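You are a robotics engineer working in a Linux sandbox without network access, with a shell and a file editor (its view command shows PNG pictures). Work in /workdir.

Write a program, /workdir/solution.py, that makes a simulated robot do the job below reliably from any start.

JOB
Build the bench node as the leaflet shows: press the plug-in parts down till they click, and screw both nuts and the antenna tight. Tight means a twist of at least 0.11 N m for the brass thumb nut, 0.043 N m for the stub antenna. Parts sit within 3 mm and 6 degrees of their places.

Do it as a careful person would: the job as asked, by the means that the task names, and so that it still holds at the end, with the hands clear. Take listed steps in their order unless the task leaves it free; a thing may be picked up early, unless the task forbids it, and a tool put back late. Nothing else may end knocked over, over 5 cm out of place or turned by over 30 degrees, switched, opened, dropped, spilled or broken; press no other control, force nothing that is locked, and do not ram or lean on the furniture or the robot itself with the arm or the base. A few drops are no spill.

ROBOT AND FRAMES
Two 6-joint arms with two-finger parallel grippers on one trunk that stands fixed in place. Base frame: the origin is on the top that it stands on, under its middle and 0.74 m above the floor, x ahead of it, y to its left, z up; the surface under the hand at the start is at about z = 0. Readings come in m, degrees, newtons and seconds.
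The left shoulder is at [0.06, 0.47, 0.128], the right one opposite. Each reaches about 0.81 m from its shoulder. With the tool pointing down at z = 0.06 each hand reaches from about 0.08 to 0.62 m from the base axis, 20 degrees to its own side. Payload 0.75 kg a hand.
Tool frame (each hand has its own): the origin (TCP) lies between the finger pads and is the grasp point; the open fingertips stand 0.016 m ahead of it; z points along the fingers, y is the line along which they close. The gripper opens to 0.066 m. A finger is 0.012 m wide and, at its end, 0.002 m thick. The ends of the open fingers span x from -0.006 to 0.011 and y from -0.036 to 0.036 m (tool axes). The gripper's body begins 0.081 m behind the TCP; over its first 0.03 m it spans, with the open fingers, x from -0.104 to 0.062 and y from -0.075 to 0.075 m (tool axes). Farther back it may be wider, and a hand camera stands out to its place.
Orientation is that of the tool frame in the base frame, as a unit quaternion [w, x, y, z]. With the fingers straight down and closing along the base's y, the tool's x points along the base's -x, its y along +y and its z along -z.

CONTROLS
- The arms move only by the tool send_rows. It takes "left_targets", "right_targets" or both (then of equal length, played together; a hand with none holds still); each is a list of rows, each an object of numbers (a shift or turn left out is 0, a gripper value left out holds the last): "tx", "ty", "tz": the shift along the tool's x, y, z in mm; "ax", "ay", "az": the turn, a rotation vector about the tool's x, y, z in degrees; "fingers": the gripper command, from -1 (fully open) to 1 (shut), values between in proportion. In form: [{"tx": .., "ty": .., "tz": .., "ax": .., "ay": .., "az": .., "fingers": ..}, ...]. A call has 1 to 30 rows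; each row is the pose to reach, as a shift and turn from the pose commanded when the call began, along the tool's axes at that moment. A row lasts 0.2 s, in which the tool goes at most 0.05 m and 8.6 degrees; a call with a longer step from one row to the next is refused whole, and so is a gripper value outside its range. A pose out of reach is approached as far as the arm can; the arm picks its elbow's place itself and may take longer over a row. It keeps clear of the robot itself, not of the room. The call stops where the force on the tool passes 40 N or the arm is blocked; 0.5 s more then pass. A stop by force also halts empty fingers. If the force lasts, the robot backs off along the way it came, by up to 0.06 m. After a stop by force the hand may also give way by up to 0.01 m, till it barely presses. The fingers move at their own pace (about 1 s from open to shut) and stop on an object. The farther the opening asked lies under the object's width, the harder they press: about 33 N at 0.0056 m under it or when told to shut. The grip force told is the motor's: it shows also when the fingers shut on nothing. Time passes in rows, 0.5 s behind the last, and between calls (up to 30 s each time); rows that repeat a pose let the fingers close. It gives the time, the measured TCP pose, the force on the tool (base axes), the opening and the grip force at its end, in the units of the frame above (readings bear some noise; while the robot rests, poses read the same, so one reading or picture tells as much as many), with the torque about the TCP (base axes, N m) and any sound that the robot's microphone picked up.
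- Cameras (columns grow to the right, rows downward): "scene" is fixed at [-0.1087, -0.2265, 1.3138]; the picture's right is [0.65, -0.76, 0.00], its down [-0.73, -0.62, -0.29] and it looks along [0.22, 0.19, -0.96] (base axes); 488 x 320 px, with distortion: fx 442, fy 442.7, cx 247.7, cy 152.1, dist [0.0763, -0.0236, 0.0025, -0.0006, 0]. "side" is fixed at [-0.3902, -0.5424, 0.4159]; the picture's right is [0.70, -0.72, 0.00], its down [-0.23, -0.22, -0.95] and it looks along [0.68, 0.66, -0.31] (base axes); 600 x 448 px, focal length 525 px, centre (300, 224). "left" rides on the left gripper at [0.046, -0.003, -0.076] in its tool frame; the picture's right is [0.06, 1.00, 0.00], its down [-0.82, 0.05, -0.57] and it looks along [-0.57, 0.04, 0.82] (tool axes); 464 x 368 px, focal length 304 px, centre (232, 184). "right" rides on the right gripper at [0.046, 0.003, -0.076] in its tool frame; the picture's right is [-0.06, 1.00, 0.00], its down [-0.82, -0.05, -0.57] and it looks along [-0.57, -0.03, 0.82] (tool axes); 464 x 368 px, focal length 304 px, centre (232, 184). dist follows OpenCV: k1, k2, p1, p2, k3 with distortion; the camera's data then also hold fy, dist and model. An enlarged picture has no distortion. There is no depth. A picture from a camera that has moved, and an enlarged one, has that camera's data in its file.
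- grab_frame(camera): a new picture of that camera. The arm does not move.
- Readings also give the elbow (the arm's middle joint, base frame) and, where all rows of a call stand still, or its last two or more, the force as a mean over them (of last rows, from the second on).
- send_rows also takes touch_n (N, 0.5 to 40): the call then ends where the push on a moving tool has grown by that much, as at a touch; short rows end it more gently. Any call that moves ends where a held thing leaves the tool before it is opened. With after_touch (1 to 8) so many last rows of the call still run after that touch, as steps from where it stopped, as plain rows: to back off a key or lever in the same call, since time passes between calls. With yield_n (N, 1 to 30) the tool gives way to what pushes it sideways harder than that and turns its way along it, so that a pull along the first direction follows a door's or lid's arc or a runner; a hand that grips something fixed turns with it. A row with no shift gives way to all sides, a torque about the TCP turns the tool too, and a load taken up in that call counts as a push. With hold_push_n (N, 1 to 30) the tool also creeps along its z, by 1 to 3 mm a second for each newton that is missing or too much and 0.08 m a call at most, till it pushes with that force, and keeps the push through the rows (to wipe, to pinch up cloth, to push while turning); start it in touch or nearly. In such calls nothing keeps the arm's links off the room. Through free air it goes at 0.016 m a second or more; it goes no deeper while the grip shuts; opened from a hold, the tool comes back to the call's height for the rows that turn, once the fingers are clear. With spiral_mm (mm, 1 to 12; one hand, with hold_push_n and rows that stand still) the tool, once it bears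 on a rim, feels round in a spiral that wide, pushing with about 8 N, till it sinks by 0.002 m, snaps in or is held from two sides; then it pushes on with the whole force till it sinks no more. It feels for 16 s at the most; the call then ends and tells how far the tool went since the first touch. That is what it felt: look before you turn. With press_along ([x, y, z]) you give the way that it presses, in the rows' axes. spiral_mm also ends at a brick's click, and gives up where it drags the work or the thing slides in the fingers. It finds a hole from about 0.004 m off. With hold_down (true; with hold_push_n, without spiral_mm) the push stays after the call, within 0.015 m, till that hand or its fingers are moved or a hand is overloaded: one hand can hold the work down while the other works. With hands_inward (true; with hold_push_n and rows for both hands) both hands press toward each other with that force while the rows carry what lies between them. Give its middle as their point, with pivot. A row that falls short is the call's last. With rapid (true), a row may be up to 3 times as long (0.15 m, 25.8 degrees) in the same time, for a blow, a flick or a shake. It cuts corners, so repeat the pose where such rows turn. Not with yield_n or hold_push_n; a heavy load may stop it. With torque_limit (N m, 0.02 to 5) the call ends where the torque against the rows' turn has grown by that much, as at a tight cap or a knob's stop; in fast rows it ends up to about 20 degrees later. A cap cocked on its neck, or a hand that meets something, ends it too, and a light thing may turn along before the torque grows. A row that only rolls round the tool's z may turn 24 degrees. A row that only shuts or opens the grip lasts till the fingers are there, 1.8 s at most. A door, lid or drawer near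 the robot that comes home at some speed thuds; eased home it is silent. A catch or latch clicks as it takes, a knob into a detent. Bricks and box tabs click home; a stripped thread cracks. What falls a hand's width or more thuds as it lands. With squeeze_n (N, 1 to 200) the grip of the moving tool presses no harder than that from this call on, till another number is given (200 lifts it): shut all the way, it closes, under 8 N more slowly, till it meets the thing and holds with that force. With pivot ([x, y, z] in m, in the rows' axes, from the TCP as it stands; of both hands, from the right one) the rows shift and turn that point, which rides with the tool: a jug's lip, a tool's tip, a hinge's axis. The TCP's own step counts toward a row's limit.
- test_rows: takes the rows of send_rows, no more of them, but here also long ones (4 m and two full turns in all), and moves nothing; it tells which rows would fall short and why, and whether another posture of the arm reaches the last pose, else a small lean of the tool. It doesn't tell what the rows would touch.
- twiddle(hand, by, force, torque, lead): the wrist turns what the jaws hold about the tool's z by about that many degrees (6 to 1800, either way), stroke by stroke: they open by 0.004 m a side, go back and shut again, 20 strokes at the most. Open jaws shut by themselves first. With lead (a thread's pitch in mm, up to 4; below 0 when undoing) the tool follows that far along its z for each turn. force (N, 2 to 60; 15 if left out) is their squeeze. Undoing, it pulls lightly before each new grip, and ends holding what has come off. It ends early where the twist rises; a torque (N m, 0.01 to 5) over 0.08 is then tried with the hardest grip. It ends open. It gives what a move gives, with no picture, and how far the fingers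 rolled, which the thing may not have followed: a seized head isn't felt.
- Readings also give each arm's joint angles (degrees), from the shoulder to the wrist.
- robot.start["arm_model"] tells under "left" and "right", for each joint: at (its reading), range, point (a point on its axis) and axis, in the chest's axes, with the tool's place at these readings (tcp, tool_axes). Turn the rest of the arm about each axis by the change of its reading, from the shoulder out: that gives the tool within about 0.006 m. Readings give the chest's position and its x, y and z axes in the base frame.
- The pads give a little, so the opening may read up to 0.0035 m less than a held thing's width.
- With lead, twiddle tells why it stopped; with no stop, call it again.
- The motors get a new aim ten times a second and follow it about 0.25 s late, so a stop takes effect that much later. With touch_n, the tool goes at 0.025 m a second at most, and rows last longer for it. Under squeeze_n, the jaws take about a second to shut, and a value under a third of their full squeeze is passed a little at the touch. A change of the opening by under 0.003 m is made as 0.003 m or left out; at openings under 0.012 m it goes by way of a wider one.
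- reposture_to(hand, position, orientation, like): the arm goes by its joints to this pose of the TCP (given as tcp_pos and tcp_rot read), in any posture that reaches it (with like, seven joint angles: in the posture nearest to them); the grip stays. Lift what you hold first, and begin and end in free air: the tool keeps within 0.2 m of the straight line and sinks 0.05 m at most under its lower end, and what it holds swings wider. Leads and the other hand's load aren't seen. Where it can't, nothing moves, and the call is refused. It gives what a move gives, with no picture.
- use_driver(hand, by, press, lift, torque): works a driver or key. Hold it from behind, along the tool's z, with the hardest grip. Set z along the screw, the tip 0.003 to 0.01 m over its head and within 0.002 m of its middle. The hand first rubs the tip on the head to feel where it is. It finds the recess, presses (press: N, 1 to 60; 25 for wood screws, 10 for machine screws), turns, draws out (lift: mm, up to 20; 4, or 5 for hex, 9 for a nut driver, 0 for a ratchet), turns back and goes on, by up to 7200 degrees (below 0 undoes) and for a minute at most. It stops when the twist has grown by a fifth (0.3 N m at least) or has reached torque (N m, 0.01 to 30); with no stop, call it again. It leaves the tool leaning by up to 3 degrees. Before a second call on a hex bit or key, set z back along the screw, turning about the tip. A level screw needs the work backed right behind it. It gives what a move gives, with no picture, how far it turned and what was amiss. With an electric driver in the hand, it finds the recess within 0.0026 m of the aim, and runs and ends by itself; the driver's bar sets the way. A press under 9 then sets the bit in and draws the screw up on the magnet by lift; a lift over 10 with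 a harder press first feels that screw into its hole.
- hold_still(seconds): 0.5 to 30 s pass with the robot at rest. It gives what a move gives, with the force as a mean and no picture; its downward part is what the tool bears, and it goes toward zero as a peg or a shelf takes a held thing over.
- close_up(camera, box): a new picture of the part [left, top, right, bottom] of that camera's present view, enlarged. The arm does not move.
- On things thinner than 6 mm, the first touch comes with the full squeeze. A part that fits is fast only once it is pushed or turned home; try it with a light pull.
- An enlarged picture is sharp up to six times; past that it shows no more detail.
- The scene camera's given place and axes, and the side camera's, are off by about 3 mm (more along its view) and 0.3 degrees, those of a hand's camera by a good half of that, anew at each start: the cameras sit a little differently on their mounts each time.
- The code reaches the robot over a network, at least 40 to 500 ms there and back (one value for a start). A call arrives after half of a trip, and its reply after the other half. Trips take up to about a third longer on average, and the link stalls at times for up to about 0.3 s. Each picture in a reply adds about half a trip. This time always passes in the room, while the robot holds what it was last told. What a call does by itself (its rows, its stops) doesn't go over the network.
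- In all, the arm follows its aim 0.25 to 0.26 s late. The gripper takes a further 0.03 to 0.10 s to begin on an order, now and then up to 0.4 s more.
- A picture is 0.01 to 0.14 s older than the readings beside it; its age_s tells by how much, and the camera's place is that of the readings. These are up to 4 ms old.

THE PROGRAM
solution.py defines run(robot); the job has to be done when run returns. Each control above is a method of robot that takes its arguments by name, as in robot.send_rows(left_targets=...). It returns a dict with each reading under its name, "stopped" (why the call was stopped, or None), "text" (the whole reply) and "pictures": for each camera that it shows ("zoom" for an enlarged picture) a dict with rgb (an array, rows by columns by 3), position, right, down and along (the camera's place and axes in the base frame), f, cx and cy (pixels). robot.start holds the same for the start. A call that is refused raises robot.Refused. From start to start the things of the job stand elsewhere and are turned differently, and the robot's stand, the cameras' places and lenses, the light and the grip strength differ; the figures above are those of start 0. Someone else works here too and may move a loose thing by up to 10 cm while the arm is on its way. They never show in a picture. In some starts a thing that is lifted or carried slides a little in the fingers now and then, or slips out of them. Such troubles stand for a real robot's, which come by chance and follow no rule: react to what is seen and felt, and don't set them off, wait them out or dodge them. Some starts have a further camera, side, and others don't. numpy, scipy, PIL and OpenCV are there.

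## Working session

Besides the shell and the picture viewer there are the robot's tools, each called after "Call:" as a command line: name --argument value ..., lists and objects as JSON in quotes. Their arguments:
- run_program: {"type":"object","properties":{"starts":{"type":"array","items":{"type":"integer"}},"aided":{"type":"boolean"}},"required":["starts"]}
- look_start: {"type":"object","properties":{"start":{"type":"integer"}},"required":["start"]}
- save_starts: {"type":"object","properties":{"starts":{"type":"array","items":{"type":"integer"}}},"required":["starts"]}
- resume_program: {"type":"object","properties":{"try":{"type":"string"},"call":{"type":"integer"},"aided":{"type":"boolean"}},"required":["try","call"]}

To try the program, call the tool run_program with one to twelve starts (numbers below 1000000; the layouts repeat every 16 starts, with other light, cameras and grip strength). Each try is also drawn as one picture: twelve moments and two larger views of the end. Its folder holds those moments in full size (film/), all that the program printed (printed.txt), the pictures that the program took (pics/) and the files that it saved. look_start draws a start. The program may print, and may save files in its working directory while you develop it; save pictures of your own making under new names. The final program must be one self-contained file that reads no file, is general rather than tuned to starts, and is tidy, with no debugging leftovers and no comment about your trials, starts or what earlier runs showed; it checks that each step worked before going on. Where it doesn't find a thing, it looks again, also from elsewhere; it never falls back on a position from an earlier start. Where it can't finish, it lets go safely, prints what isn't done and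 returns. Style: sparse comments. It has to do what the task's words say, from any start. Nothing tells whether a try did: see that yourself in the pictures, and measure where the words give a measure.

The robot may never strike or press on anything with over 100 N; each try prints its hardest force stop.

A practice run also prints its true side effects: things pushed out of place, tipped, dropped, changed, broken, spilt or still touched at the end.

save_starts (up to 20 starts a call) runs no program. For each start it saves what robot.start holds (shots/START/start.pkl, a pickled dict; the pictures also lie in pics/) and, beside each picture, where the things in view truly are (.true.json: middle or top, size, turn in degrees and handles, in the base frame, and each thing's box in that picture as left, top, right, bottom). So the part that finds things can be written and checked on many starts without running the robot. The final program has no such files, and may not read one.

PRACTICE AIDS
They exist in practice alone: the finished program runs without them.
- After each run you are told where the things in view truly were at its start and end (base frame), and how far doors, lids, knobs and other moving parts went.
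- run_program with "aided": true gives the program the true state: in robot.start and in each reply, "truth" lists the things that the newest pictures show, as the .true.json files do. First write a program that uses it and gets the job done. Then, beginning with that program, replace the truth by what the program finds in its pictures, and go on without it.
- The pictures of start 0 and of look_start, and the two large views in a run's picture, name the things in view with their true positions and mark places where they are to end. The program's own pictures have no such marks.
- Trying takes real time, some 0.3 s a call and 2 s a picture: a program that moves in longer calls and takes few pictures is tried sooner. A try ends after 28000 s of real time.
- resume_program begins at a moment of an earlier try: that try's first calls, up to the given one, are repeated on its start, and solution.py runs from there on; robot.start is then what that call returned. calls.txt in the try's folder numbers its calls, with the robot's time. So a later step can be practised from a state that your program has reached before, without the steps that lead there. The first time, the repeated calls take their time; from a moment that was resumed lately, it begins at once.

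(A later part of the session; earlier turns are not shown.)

```bash
cd /workdir && cat src/a_geom.py src/b_kin.py src/c_shape.py src/d_parts.py
```

```text
"""Builds the bench node. Lengths are in mm, angles in degrees, poses are 4 x 4 matrices."""
import functools
import itertools

import cv2
import numpy as np
from scipy.ndimage import maximum_filter
from scipy.spatial import ConvexHull, cKDTree
from scipy.spatial.transform import Rotation

# ---------------------------------------------------------------- geometry

X, Y, Z = np.eye(3)
DOWN = np.diag([-1.0, 1.0, -1.0])
norm = np.linalg.norm


def unit(v):
    return v / (norm(v, axis=-1, keepdims=True) + 1e-12)


def rot(vector):
    return cv2.Rodrigues(np.radians(np.asarray(vector, float)))[0]


def rotvec(R):
    return np.degrees(Rotation.from_matrix(R[:3, :3]).as_rotvec())


def pose(R=None, p=(0, 0, 0)):
    T = np.eye(4)
    if R is not None:
        T[:3, :3] = R
    T[:3, 3] = p
    return T


def shift(x=0.0, y=0.0, z=0.0):
    return pose(None, (x, y, z))


def turn(vector):
    return pose(rot(vector))


def inv(T):
    return pose(T[:3, :3].T, -T[:3, :3].T @ T[:3, 3])


def apply(T, points):
    return np.asarray(points, float) @ T[:3, :3].T + T[:3, 3]


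def angle(a, b):
    return np.degrees(np.arccos(np.clip(unit(a) @ unit(b), -1, 1)))


def wrap(a):
    return (a + 180.0) % 360.0 - 180.0


def heading(v):
    return np.degrees(np.arctan2(v[1], v[0]))


def swing(a, b):
    """The shortest rotation that takes direction a to direction b."""
    axis = np.cross(a, b)
    if norm(axis) < 1e-9:
        axis = np.cross(a, X if abs(unit(a)[0]) < 0.9 else Y)
    return rot(unit(axis) * angle(a, b))


def blend(A, B, share):
    return pose(rot(rotvec(B[:3, :3] @ A[:3, :3].T) * share) @ A[:3, :3], A[:3, 3] + share * (B[:3, 3] - A[:3, 3]))


def gap(A, B):
    return norm(A[:3, 3] - B[:3, 3]), norm(rotvec(A[:3, :3] @ B[:3, :3].T))


# ---------------------------------------------------------------- kinematics

SIDE = {"left": 1, "right": -1}
JOINT_AXES = np.array([Z, Y, Y, X, Y, X])
LINKS = np.array([[0, 0, 0], [59.55, 0, 300], [200, 0, 0], [100, 0, 0], [104.7, 0, 0], [95, 0, 0]])
FLANGE = np.array([[0, 0, 1], [0, 1, 0], [-1, 0, 0.0]])
# Narrower than the joints' ranges where the arm would meet the robot or stretch its elbow or wrist.
LIMITS = {"left": np.array([[-76, 30], [-90, 70], [30, 150], [-150, 150], [8, 126], [-175, 175.0]]),
          "right": np.array([[-30, 76], [-90, 70], [30, 150], [-150, 150], [8, 126], [-175, 175.0]])}


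def shoulder(side):
    return np.array([60.0, 470.0 * SIDE[side], 128.0])


def chain(side, q):
    """The tool's pose, and a point on and the direction of each joint's axis."""
    p, R, points, axes = shoulder(side), np.eye(3), [], []
    for j in range(6):
        points.append(p)
        axes.append(R @ JOINT_AXES[j])
        R = R @ rot(JOINT_AXES[j] * (q[j] - (90 if j == 2 else 0)))
        p = p + R @ LINKS[j]
    return pose(R @ FLANGE, p), np.array(points), np.array(axes)


def jacobian(side, q, point):
    """The shift of a point that rides on the tool, and the tool's turn, for one degree of each joint."""
    _, points, axes = chain(side, q)
    return np.r_[np.radians(np.cross(axes, point - points)).T, axes.T]


def solve_joints(side, T):
    """Joint angles for a pose or a stack of poses, with the elbow up and the wrist unflipped.

    A pose out of reach gives the nearest one, with the elbow past its limit."""
    wrist = T[..., :3, 3] - T[..., :3, 2] * LINKS[4:, 0].sum() - shoulder(side)
    upper, fore = norm(LINKS[1]), LINKS[2:4, 0].sum()
    span = np.clip(norm(wrist, axis=-1), 60, upper + fore - 3)
    crook = np.arctan2(LINKS[1, 0], LINKS[1, 2])
    swivel = np.arctan2(wrist[..., 1], wrist[..., 0])
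    lift = np.arccos(unit(wrist)[..., 2]) - np.arccos((upper ** 2 + span ** 2 - fore ** 2) / (2 * upper * span)) - crook
    bend = np.pi + crook - np.arccos((upper ** 2 + fore ** 2 - span ** 2) / (2 * upper * fore))
    c, s, cp, sp = np.cos(swivel), np.sin(swivel), np.sin(lift + bend), -np.cos(lift + bend)
    forearm = np.stack([c * cp, s * cp, -sp, -s, c, 0 * c, c * sp, s * sp, cp], -1).reshape(c.shape + (3, 3))
    M = forearm @ T[..., :3, :3] @ FLANGE.T
    return np.degrees(np.stack([swivel, lift, bend, np.arctan2(M[..., 1, 0], -M[..., 2, 0]),
                                np.arccos(np.clip(M[..., 0, 0], -1, 1)), np.arctan2(M[..., 0, 1], M[..., 0, 2])], -1))


def joint_room(side, q):
    """How far each joint is from its nearer limit."""
    return np.minimum(q - LIMITS[side][:, 0], LIMITS[side][:, 1] - q)


# ---------------------------------------------------------------- shapes

# Colour under the light that gives the bench its own, and how far that colour can be trusted.
PAINTS = {
    "bench": ((100, 135, 172), 1.0), "metal": ((205, 207, 208), 0.2), "white": ((225, 225, 220), 0.6),
    "black": ((38, 38, 40), 0.9), "grey": ((135, 138, 145), 0.6), "brass": ((190, 155, 45), 0.8),
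    "pcb": ((48, 125, 62), 0.9), "navy": ((42, 46, 84), 0.8), "red": ((195, 45, 50), 1.0),
    "orange": ((225, 112, 45), 1.0), "green": ((45, 160, 100), 1.0), "hole": ((60, 70, 80), 0.0),
    "slate": ((78, 78, 82), 0.8), "finger": ((25, 25, 25), 0.9),
}
PAINT = {name: i for i, name in enumerate(PAINTS)}
COLOUR = np.array([c for c, _ in PAINTS.values()], np.float32)
TRUST = np.array([t for _, t in PAINTS.values()])


class Solid:
    """A convex piece. Only edges with weight are matched in pictures."""

    def __init__(self, points, paint, fillet=0.0, weight=1.0):
        hull = ConvexHull(np.asarray(points, float))
        self.paint, self.corners = PAINT[paint], hull.points[hull.vertices]
        normals = hull.equations[:, :3]
        self.planes = hull.equations[np.unique(hull.equations.round(5) + 0.0, axis=0, return_index=True)[1]]
        i, k = np.nonzero(hull.neighbors > np.arange(len(normals))[:, None])
        j = hull.neighbors[i, k]
        ends = [hull.points[hull.simplices[i, (k + n) % 3]] for n in (1, 2)]
        edges = np.c_[ends[0], ends[1], normals[i], normals[j], np.tile([fillet, weight], (len(i), 1))]
        keep = ((normals[i] * normals[j]).sum(1) < 0.9999) & (norm(ends[0] - ends[1], axis=1) > 0.1)
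        if np.ptp(self.corners, axis=0).min() < 0.1:
            thin = np.ptp(self.corners, axis=0).argmin()
            keep &= ends[0][:, thin] > self.corners[:, thin].mean()
        self.edges = edges[keep & (weight > 0)]

    def moved(self, T):
        other = object.__new__(Solid)
        R = T[:3, :3]
        other.paint, other.corners = self.paint, apply(T, self.corners)
        normals = self.planes[:, :3] @ R.T
        other.planes = np.c_[normals, self.planes[:, 3] - normals @ T[:3, 3]]
        e = self.edges
        other.edges = np.c_[apply(T, e[:, :3]), apply(T, e[:, 3:6]), e[:, 6:9] @ R.T, e[:, 9:12] @ R.T, e[:, 12:]]
        return other


def moved(solids, T):
    return [s.moved(T) for s in solids]


def corners(solids):
    return np.concatenate([s.corners for s in solids])


def layer(outline, z):
    return [(x, y, z) for x, y in outline]


def rect(x, y, sx, sy):
    return [(x + i * sx / 2, y + j * sy / 2) for i, j in ((-1, -1), (1, -1), (1, 1), (-1, 1))]


def circle(x, y, r, n=24):
    r *= 1 + 3.3 / n ** 2
    return [(x + r * np.cos(a), y + r * np.sin(a)) for a in np.arange(n) * 2 * np.pi / n]


def prism(outline, z0, z1, paint, **kw):
    return Solid(layer(outline, z0) + layer(outline, z1), paint, **kw)


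def box(x, y, sx, sy, z0, z1, paint, **kw):
    return prism(rect(x, y, sx, sy), z0, z1, paint, **kw)


def lathe(x, y, profile, paint, **kw):
    return Solid([p for r, z in profile for p in layer(circle(x, y, r), z)], paint, **kw)


def rod(x, y, r, z0, z1, paint, **kw):
    return lathe(x, y, [(r, z0), (r, z1)], paint, **kw)


def decal(outline, z, paint, **kw):
    return prism(outline, z, z + 0.02, paint, **kw)


def socket(x, y, sx, sy, wall, lead, z0, z1, paint):
    """Four walls with a lead-in round an opening of sx by sy."""
    rings = [(rect(x, y, sx + 2 * grow, sy + 2 * grow), z)
             for grow, z in ((0, z0), (0, z1 - lead), (lead, z1), (wall, z1), (wall, z0))]
    return [Solid([(*ring[k % 4], z) for ring, z in rings for k in (i, i + 1)], paint) for i in range(4)]


def cast(solids, eye, rays):
    """Where rays from the eye first meet the solids: distance (in ray lengths), paint, normal, solid."""
    depth, paint = np.full(len(rays), np.inf), np.zeros(len(rays), int)
    normal, which = np.zeros((len(rays), 3)), np.full(len(rays), -1)
    if not len(rays):
        return depth, paint, normal, which
    frame = swing(unit(rays).mean(0), Z)
    seen = rays @ frame.T
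    u, v = seen[:, 0] / seen[:, 2], seen[:, 1] / seen[:, 2]
    for n, solid in enumerate(solids):
        c = (solid.corners - eye) @ frame.T
        if c[:, 2].min() > 1:
            (u0, v0), (u1, v1) = (c[:, :2] / c[:, 2:]).min(0), (c[:, :2] / c[:, 2:]).max(0)
            near = np.flatnonzero((u >= u0) & (u <= u1) & (v >= v0) & (v <= v1))
        else:
            near = np.arange(len(rays))
        if not len(near):
            continue
        slope = rays[near] @ solid.planes[:, :3].T + 1e-12
        t = -(solid.planes[:, :3] @ eye + solid.planes[:, 3]) / slope
        entries = np.where(slope < 0, t, -np.inf)
        face = entries.argmax(1)
        enter = entries[np.arange(len(near)), face]
        hit = (enter < np.where(slope > 0, t, np.inf).min(1)) & (enter > 0) & (enter < depth[near])
        at = near[hit]
        depth[at], paint[at], normal[at], which[at] = enter[hit], solid.paint, solid.planes[face[hit], :3], n
    return depth, paint, normal, which


def outline(solids, eye, pixel, others=(), spacing=5.0):
    """Points on the edges that show from the eye, with their direction, weight and the paints beside them."""
    e = np.concatenate([np.c_[s.edges, np.full(len(s.edges), n)] for n, s in enumerate(solids)])
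    facing = [(e[:, k:k + 3] * (eye - e[:, :3])).sum(1) > 0 for k in (6, 9)]
    rim = facing[0] != facing[1]
    keep = rim | (facing[0] & ((e[:, 6:9] * e[:, 9:12]).sum(1) < 0.87))
    e, rim = e[keep], rim[keep]
    along = e[:, 3:6] - e[:, :3]
    length = norm(np.cross(along, unit(e[:, :3] - eye)), axis=1) / (pixel * spacing)
    count = np.maximum(np.round(length), 1).astype(int)
    k = np.repeat(np.arange(len(e)), count)
    share = (np.arange(len(k)) - np.repeat(np.cumsum(count) - count, count) + 0.5) / count[k]
    points, along, e, rim = e[k, :3] + along[k] * share[:, None], unit(along[k]), e[k], rim[k]
    weight = e[:, 13] * np.minimum(length / count, 1.3)[k]
    across = unit(np.cross(points - eye, along))
    mitre = e[:, 6:9] + e[:, 9:12]
    flip = np.where((across * mitre).sum(1) < 0, -1, 1)[:, None]
    across, along = across * flip, along * flip
    probes = np.r_[points - across * pixel * 0.6, points + across * pixel * 0.6]
    depth, paint, normal, which = cast(list(solids) + list(others), eye, probes - eye)
    n = len(points)
    depth = (np.minimum(depth, 9.0) - 1) * norm(probes - eye, axis=1)
    shown = ((depth > -0.5 - 2.5 * pixel) | (which == np.tile(e[:, 14], 2))).reshape(2, n).all(0)
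    contrast = paint[:n] != paint[n:]
    shaded = ((normal[:n] * normal[n:]).sum(1) < 0.87) | (np.abs(depth[:n] - depth[n:]) > 1 + 5 * pixel)
    fillet = e[:, 12:13]
    points = points + fillet * (np.where(rim[:, None], across, unit(mitre))
                                - mitre / (1 + (e[:, 6:9] * e[:, 9:12]).sum(1))[:, None])
    dark = np.maximum(COLOUR[paint[:n]], COLOUR[paint[n:]]).max(1) < 50
    weight = weight * np.where(dark, 0.2, np.where(contrast, 1.0, np.where(fillet[:, 0] > 0, 0.3, 0.5)))
    keep = shown & (contrast | shaded) & (which[:n] < len(solids))
    return points[keep], across[keep], weight[keep], paint[:n][keep], paint[n:][keep]


# ---------------------------------------------------------------- the hand and the parts

PAD = np.array([3.0, 0.0, 11.0])
AXLE = np.array([0.7, 0.0, 11.0])
TIPS = np.array([3.5, 0.0, 16.0])
WIDEST = 66.0


def finger_section(z):
    """The span of a finger along the tool's x and, from the opening outward, along its y."""
    back = max(16 - z, 0)
    return (-1.4 - 0.36 * back, 8.5 + 0.218 * back), (0.099 * back, min(1.5 + 0.372 * back, 26))


def finger_solids(width):
    wedge = [(x, y, z) for z in (16, -42) for x, y in itertools.product(*finger_section(z))]
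    root = [(x, y, z) for x, z in ((-22, -42), (23, -42), (29, -52), (29, -64), (-27, -64)) for y in (5.5, 27)]
    return [Solid((np.array(points) + Y * width / 2) * [1, side, 1], "finger", weight=weight)
            for points, weight in ((wedge, 1), (root, 0)) for side in (1, -1)]


def finger_points(width):
    points = []
    for z in (16, 13, 9, 5, 0, -6, -13, -21, -30, -41, -53):
        xs, ys = finger_section(z)
        points += [(x, side * (y + width / 2), z) for x in np.linspace(*xs, 3 if z > -9 else 5)
                   for y in ys for side in (1, -1)]
    return np.array(points)


def block_points(x0, x1, y, z0, z1):
    spans = [np.linspace(a, b, int((b - a) / 26) + 2) for a, b in ((x0, x1), (-y, y), (z0, z1))]
    return np.array(list(itertools.product(*spans)))


BODY = np.r_[block_points(-24, 24, 75, -96, -71), block_points(-104, -60, 25, -117, -92),
             block_points(-122, -97, 25, -140, -115), block_points(35, 58, 10, -95, -74),
             block_points(-36, 36, 36, -150, -150), block_points(-45, 45, 45, -230, -190)]


def spins(n):
    return [turn(Z * 360.0 * k / n) for k in range(n)]


class Kind:
    """A kind of thing: its shape, the ways it can lie, and the ways the fingers can take it.

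    lies: turns from upright, each with what it costs to put the thing down so (None: never).
    pinches: a point for the pads' middle, the line along which they close, the width there and a cost."""

    def __init__(self, name, paint, solids, symmetry=None, lies=(), pinches=(), pad=PAD):
        self.name, self.paint, self.solids, self.pad = name, PAINT[paint], solids, pad
        self.symmetry = np.array(symmetry or [np.eye(4)])
        self.round = len(self.symmetry) > 12
        points = corners(solids)
        self.hull = points[ConvexHull(points).vertices]
        self.middle = (points.min(0) + points.max(0)) / 2
        self.radius = norm(self.hull - self.middle, axis=1).max()
        self.lies = [(rot(vector), cost) for vector, cost in lies or [(0 * Z, 0)]]
        self.grips = [grip for pinch in pinches for grip in self.grips_at(*pinch)]

    def touches(self, points):
        return any(((points @ s.planes[:, :3].T + s.planes[:, 3]).max(1) < 0.4).any() for s in self.solids)

    def grips_at(self, point, axis, width, cost):
        fingers = [finger_points(min(width + play, WIDEST)) for play in (1.5, 7, 11, 15, 19, 23)]
        for side, lean, back in itertools.product((1, -1), np.arange(-180, 180, 7.5), (0, 2.5)):
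            along = rot(axis * lean) @ np.roll(axis, 1)
            R = np.c_[np.cross(axis * side, along), axis * side, along]
            G = pose(R, point - R @ self.pad - back * along)
            free = next((n for n, points in enumerate(fingers) if self.touches(apply(G, points))), len(fingers))
            if free > 1:
                yield Grip(G, np.array(point, float), width, width + max(4 * free - 4, 7), cost + 0.15 * back)

    def attitudes(self):
        """Each lie at each heading, without those that look alike."""
        found = []
        for (R, _), yaw in itertools.product(self.lies, range(0, 360, 12)):
            twins = rot(Z * yaw) @ R @ self.symmetry[:, :3, :3]
            if not found or np.tensordot(twins, np.array(found), ((1, 2), (1, 2))).max() < 2.965:
                found.append(twins[0])
        return found

    def resting(self, R, x, y, level=0.0):
        """The pose turned by R whose middle is over x, y and that stands on the given level."""
        p = np.array([x, y, 0.0]) - R @ self.middle
        return pose(R, (p[0], p[1], level - (self.hull @ R[2]).min()))


class Grip:
    """The tool's pose in the thing's frame, and how far the fingers may open there."""

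    def __init__(self, G, point, width, widest, cost):
        self.G, self.point, self.width, self.widest, self.cost = G, point, width, min(widest, WIDEST), cost


THICK, BOSS, STUD = 1.6, 13.0, 43.4
CLICK = (8, 14, 20, 26, 31)
STUDS = ((-45, -22), (13, -22))
SIDES = [(Y * 90, 0.3), (Y * -90, 0.3), (X * 90, 0.4), (X * -90, 0.4), (X * 180, 0.3)]


def make_chassis():
    solids = [box(0, 0, 134.6, 78.8, 0, 2.1, "black", weight=0.3), box(0, 0, 135, 79.1, 2.1, 5.2, "metal", fillet=0.7),
              box(0, 0, 117.7, 65.7, 5.2, 8.2, "metal", fillet=0.7, weight=0.5),
              box(-57.5, 0, 3, 65.9, 8.2, 30.1, "metal", fillet=0.7, weight=0.5),
              box(57.4, 0, 3, 65.9, 8.2, 14.1, "metal", fillet=0.7, weight=0.4), box(44.5, 0, 4.8, 51.7, 8.2, 13.1, "metal")]
    for x, y in STUDS:
        solids += [rod(x, v, 5, 8, BOSS, "metal") for v in (y, -y)]
        solids += [rod(x, y, 2.3, BOSS, 31.5, "metal"), lathe(x, y, [(2.5, 31.5), (2.5, STUD - 1.8), (1.5, STUD)], "metal"),
                   lathe(x, -y, [(2.2, BOSS), (2.2, 15.3), (0.9, 17.5)], "metal", weight=0.5)]
    return Kind("chassis", "metal", solids, pinches=[((-57.5, 0, 20), X, 3, 0), ((13, -22, 24), X, 4.6, 1.0)])


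def make_computer():
    solids = [box(0, 0, 104, 58, -THICK, 0, "pcb"), box(-16, -2, 14, 14, 0, 1.6, "metal"),
              box(42.8, -18, 19.7, 15.6, 0, 13.3, "metal"), box(43.5, 1, 18.3, 13.7, 0, 15.4, "metal"),
              box(43.5, 19, 18.3, 13.7, 0, 15.4, "metal"), box(13.8, -0.4, 9.4, 9.4, 0, 1.3, "slate", weight=0.5),
              decal(rect(-16, 21, 37, 7), 0, "black", weight=0)]
    solids += [decal(circle(x, v, 3), 0, "hole") for x, y in STUDS for v in (y, -y)]
    solids += socket(-16, -2, 28.7, 20.6, 1.9, 0.8, 0, 4.6, "black") + socket(-16, 21, 37, 7, 1.9, 0.9, 0, 9, "black")
    return Kind("computer board", "pcb", solids, lies=[(0 * Z, 1.0), (Y * 90, 3.0), (Y * 176, None)],
                pinches=[((3, 0, -2.5), Y, 58, 0), ((-16, -2, 5.7), X, 32.5, 0.8), ((-16, 21, 6), X, 40.8, 0.6)])


def make_controller():
    solids = [box(0, 0, 104, 58, -THICK, 0, "navy"), box(-16, 21, 36.1, 6, -18.8, -THICK, "black"),
              box(-45, 20, 7.8, 7.8, 0, 4.6, "brass"), rod(-45, 20, 2.1, 4.6, 12, "brass")]
    solids += [decal(circle(x, y, 3), 0, "hole") for x, y in STUDS]
    solids += socket(-15, 5, 26.5, 20.5, 2.25, 1, 0, 5, "grey") + socket(19, 13, 12.4, 20.4, 1.9, 1, 0, 5.1, "red")
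    solids += socket(44, 13, 9.4, 20.5, 1.85, 1, 0, 7, "green") + socket(44, -15, 9.4, 15.4, 1.85, 1, 0, 7, "orange")
    return Kind("controller board", "navy", solids, lies=[(X * 21, 0), (0 * Z, None)],
                pinches=[((-15, 5, 5.7), Y, 25, 0), ((-15, 5, 5.7), X, 31, 0.3)])


def make_plug(name, paint, poles):
    length = 1.6 + 5 * poles

    def tongue(less):
        a, b = 4.45 - less, length / 2 - 0.9 - less
        return [(-a, -b), (a, -b), (a, b - 3), (a - 3, b), (-a, b)]

    solids = [box(0, 0, 12, length, 7.4, 22, paint, fillet=0.5),
              Solid(layer(tongue(0.85), 0) + layer(tongue(0), 1.2) + layer(tongue(0), 7.4), paint)]
    for y in (np.arange(poles) - (poles - 1) / 2) * 4.95:
        solids += [box(6.01, y, 0.02, 3.35, 9.4, 15.3, "hole"), decal(circle(0, y, 1.7, 8), 22, "grey", weight=0.4)]
    return Kind(name, paint, solids, lies=[(0 * Z, 0)] + SIDES,
                pinches=[((0, 0, 15), Y, length, 0), ((0, 0, 15), X, 12, 0), ((0, 0, 11), Z, 22, 0.3)])


def make_fan():
    solids = [box(0, 0, 36, 36, 5.5, 19, "black", fillet=0.3), box(0, 0, 26, 20, 0, 5.5, "black"),
              decal(circle(0, 0, 6.2), 19.02, "white", weight=0.5),
              decal([(17.4, 17.4), (9.9, 17.4), (17.4, 9.9)], 19, "white"),
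              decal(circle(0, 0, 14.65, 16), 18.99, "finger", weight=0.5)]
    return Kind("fan", "black", solids, lies=[(0 * Z, 0)] + SIDES,
                pinches=[((0, 0, 13), Y, 36, 0), ((0, 0, 13), X, 36, 0), ((0, 0, 9.5), Z, 19, 0.3)])


def make_radio():
    solids = [box(0, 0, 16, 24, 5.2, 17.3, "red", fillet=0.6), box(0, -3.3, 13, 14.5, 17.3, 19, "metal"),
              box(0, 0, 11.8, 19.8, 0, 5.2, "black")]
    return Kind("radio", "red", solids, lies=[(0 * Z, 0)] + SIDES,
                pinches=[((0, 0, 12.5), Y, 24, 0), ((0, 0, 12.5), X, 16, 0), ((0, 0, 9.5), Z, 19, 0.3)])


def make_cooler():
    solids = [box(0, 0, 28, 20, 0, 4, "metal")] + [box((i - 3.5) * 3.8, 0, 1.4, 20, 4, 16, "metal") for i in range(8)]
    return Kind("cooler", "metal", solids, spins(2), [(0 * Z, 0), (Y * 90, 0.4), (X * 90, 0.3), (X * 180, 0.3)],
                [((0, 0, 10), Y, 20, 0), ((0, 0, 10), X, 28, 0), ((0, 0, 8), Z, 16, 0.3)])


def make_spacer():
    solids = [rod(0, 0, 6, 0, 20, "white")] + [decal(circle(0, 0, 2.65), z, "hole") for z in (-0.02, 20)]
    return Kind("spacer", "white", solids, spins(18) + [shift(z=20) @ turn(X * 180) @ S for S in spins(18)],
                [(0 * Z, 0), (Y * 90, 1.5)], [((0, 0, 10), Y, 12, 0), ((0, 0, 10), Z, 20, 0.5)])


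def make_nut():
    solids = [rod(0, 0, 10, 7.3, 15, "brass"), rod(0, 0, 5.3, 0, 7.3, "brass")]
    solids += [decal(circle(0, 0, 2.65), z, "black") for z in (-0.02, 15)]
    return Kind("nut", "brass", solids, spins(18), [(0 * Z, 0), (Y * 90, 1.5), (X * 180, 0.3), (Y * 57, None)],
                [((0, 0, 10), Y, 20, 0), ((0, 0, 7.5), Z, 15, 0.5)], AXLE)


def make_antenna():
    solids = [rod(0, 0, 6, 0, 7.9, "brass"), lathe(0, 0, [(6, 7.9), (4.75, 46.1), (3.2, 49)], "black")]
    return Kind("antenna", "black", solids, spins(18), [(0 * Z, 0.5), (Y * 91.5, 1.0)],
                [((0, 0, 27), Y, 10.8, 0)], AXLE)


CHASSIS, COMPUTER, CONTROLLER, COOLER = make_chassis(), make_computer(), make_controller(), make_cooler()
ORANGE, GREEN = make_plug("three-pole plug", "orange", 3), make_plug("four-pole plug", "green", 4)
FAN, RADIO, SPACER, NUT, ANTENNA = make_fan(), make_radio(), make_spacer(), make_nut(), make_antenna()
REST = Kind("board rest", "slate", [box(0, 0, 102, 48, 0, 4, "slate")]
            + [box(x, 0, 8, 48, 4, 22, "slate") for x in (-44, 44)], spins(2))
PEG_XS = (-78, -39, 0, 39, 78)
PEGS = Kind("peg block", "slate", [box(0, 0, 192, 40, 0, 8, "slate")]
            + [rod(x, 0, 2, 8, 16, "metal", weight=0.3) for x in PEG_XS], spins(2))


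class Step:
    """A part's seat on a base and the pushes or the twist that make it fast.

    depth: from the rim to the seat. give: how far it sinks in without force, as far as that is tried.
    foot: where it first meets the rim. top: where fingertips may press on it.
    drop: how far over the seat it may be let go. home: how far over the seat it may be seen in the end."""

    def __init__(self, kind, base, place, depth, give, forces=CLICK, twist=0.0, foot=(0, 0, 0), top=None, drop=0.0, home=1.3):
        self.kind, self.base, self.seat, self.depth, self.give = kind, base, shift(*place), depth, give
        self.forces, self.twist, self.foot, self.drop, self.home = forces, twist, np.array(foot, float), drop, home
        self.top = top or (0, 0, kind.hull[:, 2].max())


LOWER, UPPER = BOSS + THICK, BOSS + 2 * THICK + 20
BOARDS, REST_TOP = (COMPUTER, CONTROLLER), 22.0
BETWEEN = (-16, -22, 0)
STEPS = [Step(COMPUTER, CHASSIS, (0, 0, LOWER), STUD - BOSS, 4, (7,), 0, BETWEEN, (-16, -2, 1.6), drop=2.5, home=1.6),
         Step(COOLER, COMPUTER, (-16, -2, 1.6), 3, 1.6),
         *[Step(SPACER, CHASSIS, (x, y, LOWER), STUD - LOWER, 4, (), drop=7, home=9) for x, y in STUDS],
         Step(CONTROLLER, CHASSIS, (0, 0, UPPER), STUD - UPPER + THICK, 4, (10, 20, 28), 0, BETWEEN, (-16, 23, 0)),
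         *[Step(NUT, CHASSIS, (x, y, UPPER), STUD - UPPER, 1.9, (), 0.11, home=2) for x, y in STUDS],
         Step(ORANGE, CONTROLLER, (44, -15, 0), 7, 1.8),
         Step(GREEN, CONTROLLER, (44, 13, 0), 7, 1.8),
         Step(RADIO, CONTROLLER, (19, 13, 0), 5, 2.2),
         Step(FAN, CONTROLLER, (-15, 5, 0), 5, 2.2),
         Step(ANTENNA, CONTROLLER, (-45, 20, 4.6), 7.4, 4.1, (), 0.043, home=2.5)]
```

```bash
cd /workdir && cat src/e_vision.py
```

```text
# ---------------------------------------------------------------- pictures

def tone(rgb):
    return np.log(rgb + np.float32(30))


def hue(toned):
    """Two colour differences and the brightness."""
    return np.stack([toned[..., 0] - toned[..., 1], toned[..., 2] - toned[..., 1], toned.mean(-1)], -1)


def grown(mask, by):
    return cv2.dilate(mask, np.ones((2 * by + 1,) * 2))


class View:
    """A picture without distortion, balanced so that the bench has its own colour."""

    def __init__(self, picture, T, bench, blockers=()):
        self.T, self.blockers = T, list(blockers)
        self.f, self.centre = picture["f"], np.array([picture["cx"], picture["cy"]]) - 0.5
        rgb = np.asarray(picture["rgb"], np.float32)
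        self.rgb = np.clip(rgb, 0, 255).astype(np.uint8)  #D
        self.size, few = np.array(rgb.shape[1::-1]), rgb[::4, ::4].reshape(-1, 3)
        for width in (0.12, 0.07):
            off = hue(tone(few)) - hue(tone(np.asarray(bench, np.float32)))
            near = (norm(off[:, :2], axis=1) < width) & (np.abs(off[:, 2]) < 0.35)
            if near.mean() > 0.12:
                bench = np.median(few[near], axis=0)
        self.bench, self.image = bench, tone(rgb * (COLOUR[0] / bench).astype(np.float32))

    def project(self, points):
        q = apply(inv(self.T), points)
        return q[..., :2] / np.maximum(q[..., 2:], 1) * self.f + self.centre

    def rays(self, pixels):
        u = (np.asarray(pixels, float) - self.centre) / self.f
        return np.concatenate([u, np.ones_like(u[..., :1])], -1) @ self.T[:3, :3].T

    def onto(self, pixels, z):
        rays = self.rays(pixels)
        return self.T[:3, 3] + rays * ((z - self.T[2, 3]) / rays[..., 2:])

    def inside(self, pixels, margin=0):
        return ((pixels >= margin) & (pixels <= self.size - 1 - margin)).all(-1)

    def pixel(self, point):
        return max(apply(inv(self.T), point)[2], 10) / self.f

    def cover(self, solids, scale, counts=lambda solid: 1):
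        """1 where one of the solids that count lies uppermost in the picture."""
        mask = np.zeros(np.round(self.size[::-1] * scale).astype(int), np.float32)
        for solid in sorted(solids, key=lambda s: s.corners[:, 2].max()):
            if apply(inv(self.T), solid.corners)[:, 2].min() > 1:
                polygon = cv2.convexHull(np.round(self.project(solid.corners) * scale).astype(np.int32))
                cv2.fillConvexPoly(mask, polygon, float(counts(solid)))
        return mask

    def free(self, scale=1.0):
        """1 where the fingers don't hide the scene."""
        return 1 - grown(self.cover(self.blockers, scale), 2)

    def paints(self):
        """The likeness to each paint, at half the size."""
        half = cv2.resize(self.image, None, fx=0.5, fy=0.5, interpolation=cv2.INTER_AREA)
        return likeness(cv2.GaussianBlur(half, (0, 0), 0.7)).astype(np.float16)

    def edges(self, solids, T, others=(), spacing=5.0):
        """The outline of solids at T that lies in the picture; others may hide it."""
        pixel = self.pixel(apply(T, corners(solids).mean(0)))
        others = moved(self.blockers + list(others), inv(T))
        points, across, *rest = outline(solids, apply(inv(T), self.T[:3, 3]), pixel, others, spacing)
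        at = self.project(apply(T, points))
        normal = unit(self.project(apply(T, points + 0.1 * across)) - at)
        keep = self.inside(at, 3)
        return [a[keep] for a in (points, at, normal, *rest)]

    def steps(self, at, normal, near, far, reach, count=3):
        """The clearest colour steps within reach across each point: where they lie and how clear they are."""
        stride = max(1.0, round(reach / (2.7 * count)))
        s = np.arange(-np.ceil(reach / stride) - 2, np.ceil(reach / stride) + 3) * stride
        margin = s[-1] + 3 * stride + 3
        low, high = np.maximum(at.min(0) - margin, 0).astype(int), (at.max(0) + margin).astype(int)
        image = cv2.GaussianBlur(self.image[low[1]:high[1], low[0]:high[0]], (0, 0), 0.7 * stride)
        profile, along = 0, normal[:, ::-1] * [-1, 1]
        for k in (-1.5, 0, 1.5):
            u = ((at - low + k * along)[:, None] + s[:, None] * normal[:, None]).astype(np.float32)
            profile = profile + cv2.remap(image, u[..., 0], u[..., 1], cv2.INTER_LINEAR, None, cv2.BORDER_REPLICATE)
        slope = (profile[:, 2:] - profile[:, :-2]) / 3
        size = norm(slope, axis=2)
        expected = tone(COLOUR[far]) - tone(COLOUR[near])
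        trust = (np.minimum(TRUST[near], TRUST[far]) * np.minimum(norm(expected, axis=1) / 0.7, 1))[:, None]
        size *= 1 - trust * np.clip(0.55 - (unit(slope) * unit(expected)[:, None]).sum(2), 0, 0.85)
        a, b, c = size[:, :-2], size[:, 1:-1], size[:, 2:]
        peaks = np.where((b > a) & (b >= c), b, 0)
        best = np.argsort(-peaks, axis=1)[:, :count]
        fine = s[2:-2] + stride * np.clip(0.5 * (a - c) / np.minimum(a - 2 * b + c, -1e-6), -0.5, 0.5)
        height = np.take_along_axis(peaks, best, 1)
        clear = height ** 2 / (height ** 2 + 0.11 ** 2) * np.sqrt(height / (height[:, :1] + 1e-6))
        return np.take_along_axis(fine, best, 1), clear


class Fit:
    """A pose, the share of its outline that the pictures bear out, that outline's length and the pose's spread."""

    def __init__(self, T, support=0.0, length=0.0, spread=None):
        self.T, self.support, self.length, self.score = T, support, length, 0.0
        self.spread = np.eye(6) * 1e4 if spread is None else spread


def fit(views, solids, T, reaches=(10, 5, 3), others=(), loose=(30, 30, 30, 20, 20, 20), axes=None, prior=None):
    """Pull the outline onto the pictures' edges. loose is the doubt about the prior: shifts and turns along axes."""
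    prior = T if prior is None else prior
    axes = np.kron(np.eye(2), np.eye(3) if axes is None else axes[:3, :3])
    stiff = axes @ np.diag(1.0 / np.square(np.array(loose, float))) @ axes.T
    result = Fit(T)
    for reach in reaches:
        found = []
        for view in views:
            points, at, normal, weight, near, far = view.edges(solids, T, others, max(4.0, reach * 0.7))
            if len(points):
                found.append((view, points, at, normal, weight, *view.steps(at, normal, near, far, reach)))
        if sum(len(f[1]) for f in found) < 8:
            return Fit(T)
        for width in np.maximum(reach * np.array([0.7, 0.5, 0.35, 0.25]), 0.9):
            H = stiff.copy()
            g = -stiff @ np.r_[T[:3, 3] - prior[:3, 3], rotvec(T[:3, :3] @ prior[:3, :3].T)]
            held = total = length = 0.0
            for view, points, at, normal, weight, offsets, clear in found:
                P = apply(T, points)
                now = view.project(P)
                miss = offsets - ((now - at) * normal).sum(1)[:, None]
                merit = clear / (1 + (miss / width) ** 2) ** 2
                pick = merit.argmax(1)[:, None]
                miss, merit = np.take_along_axis(miss, pick, 1)[:, 0], np.take_along_axis(merit, pick, 1)[:, 0]
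                depth = apply(inv(view.T), P)[:, 2:]
                pull = np.c_[normal * view.f, -(normal * (now - view.centre)).sum(1)] / depth @ view.T[:3, :3].T
                J = np.c_[pull, np.radians(np.cross(P - T[:3, 3], pull))]
                w = weight * merit / (1.5 + (0.15 * view.f / depth[:, 0]) ** 2)
                H += (J.T * w) @ J
                g += (J.T * w) @ miss
                slack = 1.3 + 0.12 * view.f / depth[:, 0]
                held += (weight * np.take_along_axis(clear, pick, 1)[:, 0] * (np.abs(miss) < slack)).sum()
                total += weight.sum()
                length += (weight * depth[:, 0]).sum() / view.f * max(4.0, reach * 0.7)
            step = np.linalg.solve(H, g)
            T = pose(rot(step[3:]) @ T[:3, :3], T[:3, 3] + step[:3])
            result = Fit(T, held / total, length, np.linalg.inv(H))
    return result


def likeness(toned):
    """For each paint, how well each pixel matches it, from 0 to 1."""
    h = hue(toned)
    maps = []
    for name, colour in zip(PAINTS, COLOUR):
        best = 0
        shades = {"bench": (0.6, 0.8, 1.0, 1.2), "black": (0.4, 1, 1.7), "finger": (0.4, 1.0),
                  "metal": (0.45, 0.65, 0.9, 1.25), "white": (0.6, 0.85, 1.1)}.get(name, (0.45, 0.7, 1.0, 1.3))
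        for shade in shades:
            for glare in (0,) if name in ("bench", "finger") else (0, 25):
                off = h - hue(tone(colour * np.float32(shade) + np.float32(glare)))
                width = 0.075 if name == "bench" else 0.09 + 0.13 * norm(hue(tone(colour))[:2])
                best = np.maximum(best, np.exp(-0.5 * ((off[..., 0] ** 2 + off[..., 1] ** 2) / np.float32(width ** 2)
                                                       + (off[..., 2] / 0.2) ** 2)))
        maps.append(best)
    return np.array(maps, np.float32)


class Finder:
    """Slides rendered guesses over a reduced cut of a picture and scores their edges and colours."""

    def __init__(self, view, point, radius, reach, pixel):
        self.view, self.scale = view, min(1.0, view.pixel(point) / pixel)
        self.reach = int(np.ceil(reach / view.pixel(point) * self.scale))
        half = int(1.5 * radius / view.pixel(point) * self.scale) + self.reach + 4
        self.corner = np.round((view.project(point) + 0.5) * self.scale).astype(int) - half
        small = cv2.resize(view.image, None, fx=self.scale, fy=self.scale, interpolation=cv2.INTER_AREA)
        cut = np.c_[np.eye(2), -self.corner]
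        smooth = cv2.GaussianBlur(cv2.warpAffine(small, cut, (2 * half, 2 * half), borderMode=cv2.BORDER_REPLICATE), (0, 0), 0.7)
        gx, gy = (cv2.Sobel(smooth, cv2.CV_32F, *d, scale=0.25) for d in ((1, 0), (0, 1)))
        maps = []
        for a in np.arange(8) * np.pi / 8:
            c, s = np.float32(np.cos(a)), np.float32(np.sin(a))
            edge = np.maximum(norm(c * gx + s * gy, axis=2) - norm(c * gy - s * gx, axis=2), 0)
            edge = edge ** 2 / (edge ** 2 + 0.12 ** 2)
            maps.append(0.5 * (edge + cv2.dilate(edge, np.ones((3, 3)))) - 0.3)
        busy = norm(np.c_[gx, gy], axis=2) ** 2
        maps.append(0.1 - busy / (busy + 0.17 ** 2))
        like = likeness(smooth)
        floor = np.array([0.15 if t > 0.5 else 0.45 for t in TRUST], np.float32)[:, None, None]
        colour = like * (1 - 0.6 * like[0]) - floor * like[0] - 0.35 * (1 - like) * (TRUST > 0.5)[:, None, None]
        colour[PAINT["hole"]] = 0
        self.maps = (np.concatenate([np.array(maps), colour]) * cv2.warpAffine(view.free(self.scale), cut, (2 * half, 2 * half)))
        self.maps = self.maps.astype(np.float32)

    def template(self, solids, T):
        view, spacing = self.view, 2.5 / self.scale
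        eye, pixel = apply(inv(T), view.T[:3, 3]), view.pixel(T[:3, 3])
        points, across, weight, _, _ = outline(solids, eye, pixel, (), spacing)
        at = view.project(apply(T, points))
        normal = view.project(apply(T, points + 0.1 * across)) - at
        bins = np.round(np.arctan2(normal[:, 1], normal[:, 0]) * 8 / np.pi).astype(int) % 8
        low, high = at.min(0), at.max(0)
        step = max(spacing * 0.7, np.sqrt(np.prod(high - low) / 200))
        grid = np.stack(np.meshgrid(*(np.arange(a + step / 2, b + 1, step) for a, b in zip(low, high))), -1).reshape(-1, 2)
        _, paint, _, which = cast(solids, eye, view.rays(grid) @ T[:3, :3])
        grid, paint = grid[which >= 0], paint[which >= 0]
        plain = grid[cKDTree(at).query(grid)[0] > 1.1 * spacing]
        at = np.round((np.r_[at, plain, grid] + 0.5) * self.scale - 0.5).astype(int) - self.corner
        weight = np.r_[0.55 * weight / weight.sum(), np.full(len(plain) + len(grid), 0.45 / max(len(grid), 1))]
        return np.r_[bins, np.full(len(plain), 8), 9 + paint], at, weight

    def rate(self, solids, T):
        layers, at, weight = self.template(solids, T)
        at = np.clip(at, 0, self.maps.shape[1] - 1)
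        return weight @ self.maps[layers, at[:, 1], at[:, 0]]

    def slide(self, solids, T, count):
        """The best places for the guess T within reach and at the same height, with their scores."""
        layers, at, weight = self.template(solids, T)
        at = np.clip(at - self.reach, 0, self.maps.shape[1] - 2 * self.reach - 1)
        windows = np.lib.stride_tricks.sliding_window_view(self.maps, (2 * self.reach + 1,) * 2, (1, 2))
        score = np.tensordot(weight.astype(np.float32), windows[layers, at[:, 1], at[:, 0]], 1)
        peaks = np.argwhere(score >= cv2.dilate(score, np.ones((5, 5))))
        peaks = peaks[np.argsort(-score[tuple(peaks.T)])[:count]]
        middle = apply(T, corners(solids).mean(0))
        places = self.view.onto(self.view.project(middle) + (peaks[:, ::-1] - self.reach) / self.scale, middle[2])
        return [(score[y, x], shift(*(place - middle)) @ T) for (y, x), place in zip(peaks, places)]


def refine(views, kind, T, doubt, loose, others=(), axes=None, prior=None):
    """Fit a pose that may be off by about doubt (mm). Turns are about the thing's middle."""
    first = np.clip(doubt / min(view.pixel(T[:3, 3]) for view in views), 3.5, 30)
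    reaches = np.r_[np.geomspace(first, 3, 2 + int(first > 7) + int(first > 15)), 3]
    centre = shift(*kind.middle)
    result = fit(views, moved(kind.solids, inv(centre)), T @ centre, reaches, others, loose, axes,
                 None if prior is None else prior @ centre)
    result.T = result.T @ inv(centre)
    return result


def search(view, kind, guesses, reach, loose, others=(), tries=3, pixel=None):
    """The best fit among the guesses, each slid within reach; its merit joins colours and edges."""
    pixel = pixel or np.clip(kind.radius / 28, 0.5, 1.8)
    finder = Finder(view, apply(guesses[0], kind.middle), kind.radius, reach, pixel)
    scored = sorted((place for T in guesses for place in finder.slide(kind.solids, T, tries)), key=lambda place: -place[0])
    fits = []
    for score, T in scored[:tries]:
        if not fits or score > scored[0][0] - 0.1:
            fits.append(refine([view], kind, T, 2.5 * pixel, loose, others))
            fits[-1].score = score
    return max(fits, key=lambda f: f.score + f.support)


def identify(view, kind, guesses, reach, loose):
    """The best fit among coarse guesses of how a thing lies; its score joins colours and edges."""
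    pixel, point = max(kind.radius / 17, view.pixel(apply(guesses[0], kind.middle))), apply(guesses[0], kind.middle)
    coarse, fine = (Finder(view, point, kind.radius, reach + extra, size) for extra, size in ((0, pixel), (4, pixel * 0.6)))

    def rated(T, doubt):
        found = refine([view], kind, T, doubt, loose)
        found.score = (fine.rate(kind.solids, found.T) + found.support
                       + 0.2 * np.log(0.01 + found.support * found.length / kind.radius / 8))
        return found

    scored, lies = sorted((coarse.slide(kind.solids, T, 1)[0] for T in guesses), key=lambda place: -place[0]), {}
    for score, T in scored:
        fits = lies.setdefault(tuple(T[2, :3].round(1)), [])
        if score > scored[0][0] - 0.22 and len(fits) < (5 if score > scored[0][0] - 0.06 else 2):
            fits.append(rated(T, 2.2 * pixel))
    best = sorted((max(fits, key=lambda f: f.score) for fits in lies.values() if fits), key=lambda f: -f.score)
    if best[0].score > 0.7:
        close = Finder(view, apply(best[0].T, kind.middle), 1.2 * kind.radius, 6, pixel * 0.6)
        best += [rated(T, pixel) for found in best[:3] for _, T in close.slide(kind.solids, found.T, 2)]
        T = max(best, key=lambda f: f.score).T
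        middle = shift(*apply(T, kind.middle))
        best += [rated(middle @ spin @ inv(middle) @ T, pixel) for spin in spins(4)[1:]]
    return max(best, key=lambda f: f.score)


def hops(view, kind, T, others):
    """Small level shifts and turns of a pose, the best first, that would put more of its outline on edges."""
    points, at, normal, weight, near, far = view.edges(kind.solids, T, others)
    if len(points) < 8:
        return []
    P, pixel = apply(T, points), view.pixel(apply(T, kind.middle))
    offsets, clear = view.steps(at, normal, near, far, 4.5 / pixel, 8)
    middle = P.mean(0)
    spin = np.cross(Z, P - middle)
    arm = np.sqrt(np.square(spin).sum(1).mean())
    J = np.array([((view.project(P + 0.1 * way) - at) * normal).sum(1) * 10 for way in (X, Y, spin / arm)])
    grid = np.stack(np.meshgrid(*(np.arange(-n, n + 1) * 0.3 for n in (14, 14, 5)), indexing="ij"), -1)
    ticks = np.arange(-6, 6, 0.05)
    profile = (clear[:, None] / (1 + ((ticks[:, None] - offsets[:, None] * pixel) / (0.25 + pixel)) ** 4)).max(2)
    score = profile[np.arange(len(P)), np.clip((grid @ J * pixel + 6) / 0.05, 0, len(ticks) - 1).astype(int)] @ weight
    peaks = (score >= maximum_filter(score, 3)) & (score > 0.85 * score.max())
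    return [shift(*middle + (x, y, 0)) @ turn(Z * np.degrees(a / arm)) @ shift(*-middle) @ T
            for x, y, a in grid[peaks][np.argsort(-score[peaks])[:3]] if norm((x, y, a)) > 0.5]


def locate(view, kind, T, doubt, loose, others, prior):
    """Fit a thing whose place is known within doubt. Close edges mislead, so several starts are tried."""
    def best(starts, reach):
        return max((refine([view], kind, start, reach, loose, others, prior=prior) for start in starts),
                   key=lambda f: f.support, default=Fit(T))

    found = best([T], min(doubt, 3))
    if doubt > 3 or found.support < 0.7:
        finder = Finder(view, apply(T, kind.middle), kind.radius, max(doubt, 7), max(0.6, doubt / 15))
        slid = sorted(finder.slide(kind.solids, T, 3), key=lambda place: -place[0])
        found = max(found, best([start for score, start in slid if score > slid[0][0] - 0.06], 1.5), key=lambda f: f.support)
    for _ in range(3):
        other = best(hops(view, kind, found.T, others), 0.7)
        if other.support < found.support + 0.005:
            break
        found = other
    show(view, kind, found, "check", others, T)  #D
    return found


def stitch(tiles):
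    """Join 2 x 2 tiles, each with an exposure of its own."""
    def joined(a, b):
        bright = (a[:, -1].mean(1) > 50) & (b[:, 0].mean(1) > 50)
        gain = np.median((a[bright, -1] + 1) / (b[bright, 0] + 1), axis=0) if bright.sum() > 10 else 1
        return np.hstack([a, b * gain]).swapaxes(0, 1)

    return joined(*(joined(*(np.float32(tile) for tile in row)) for row in tiles))
```

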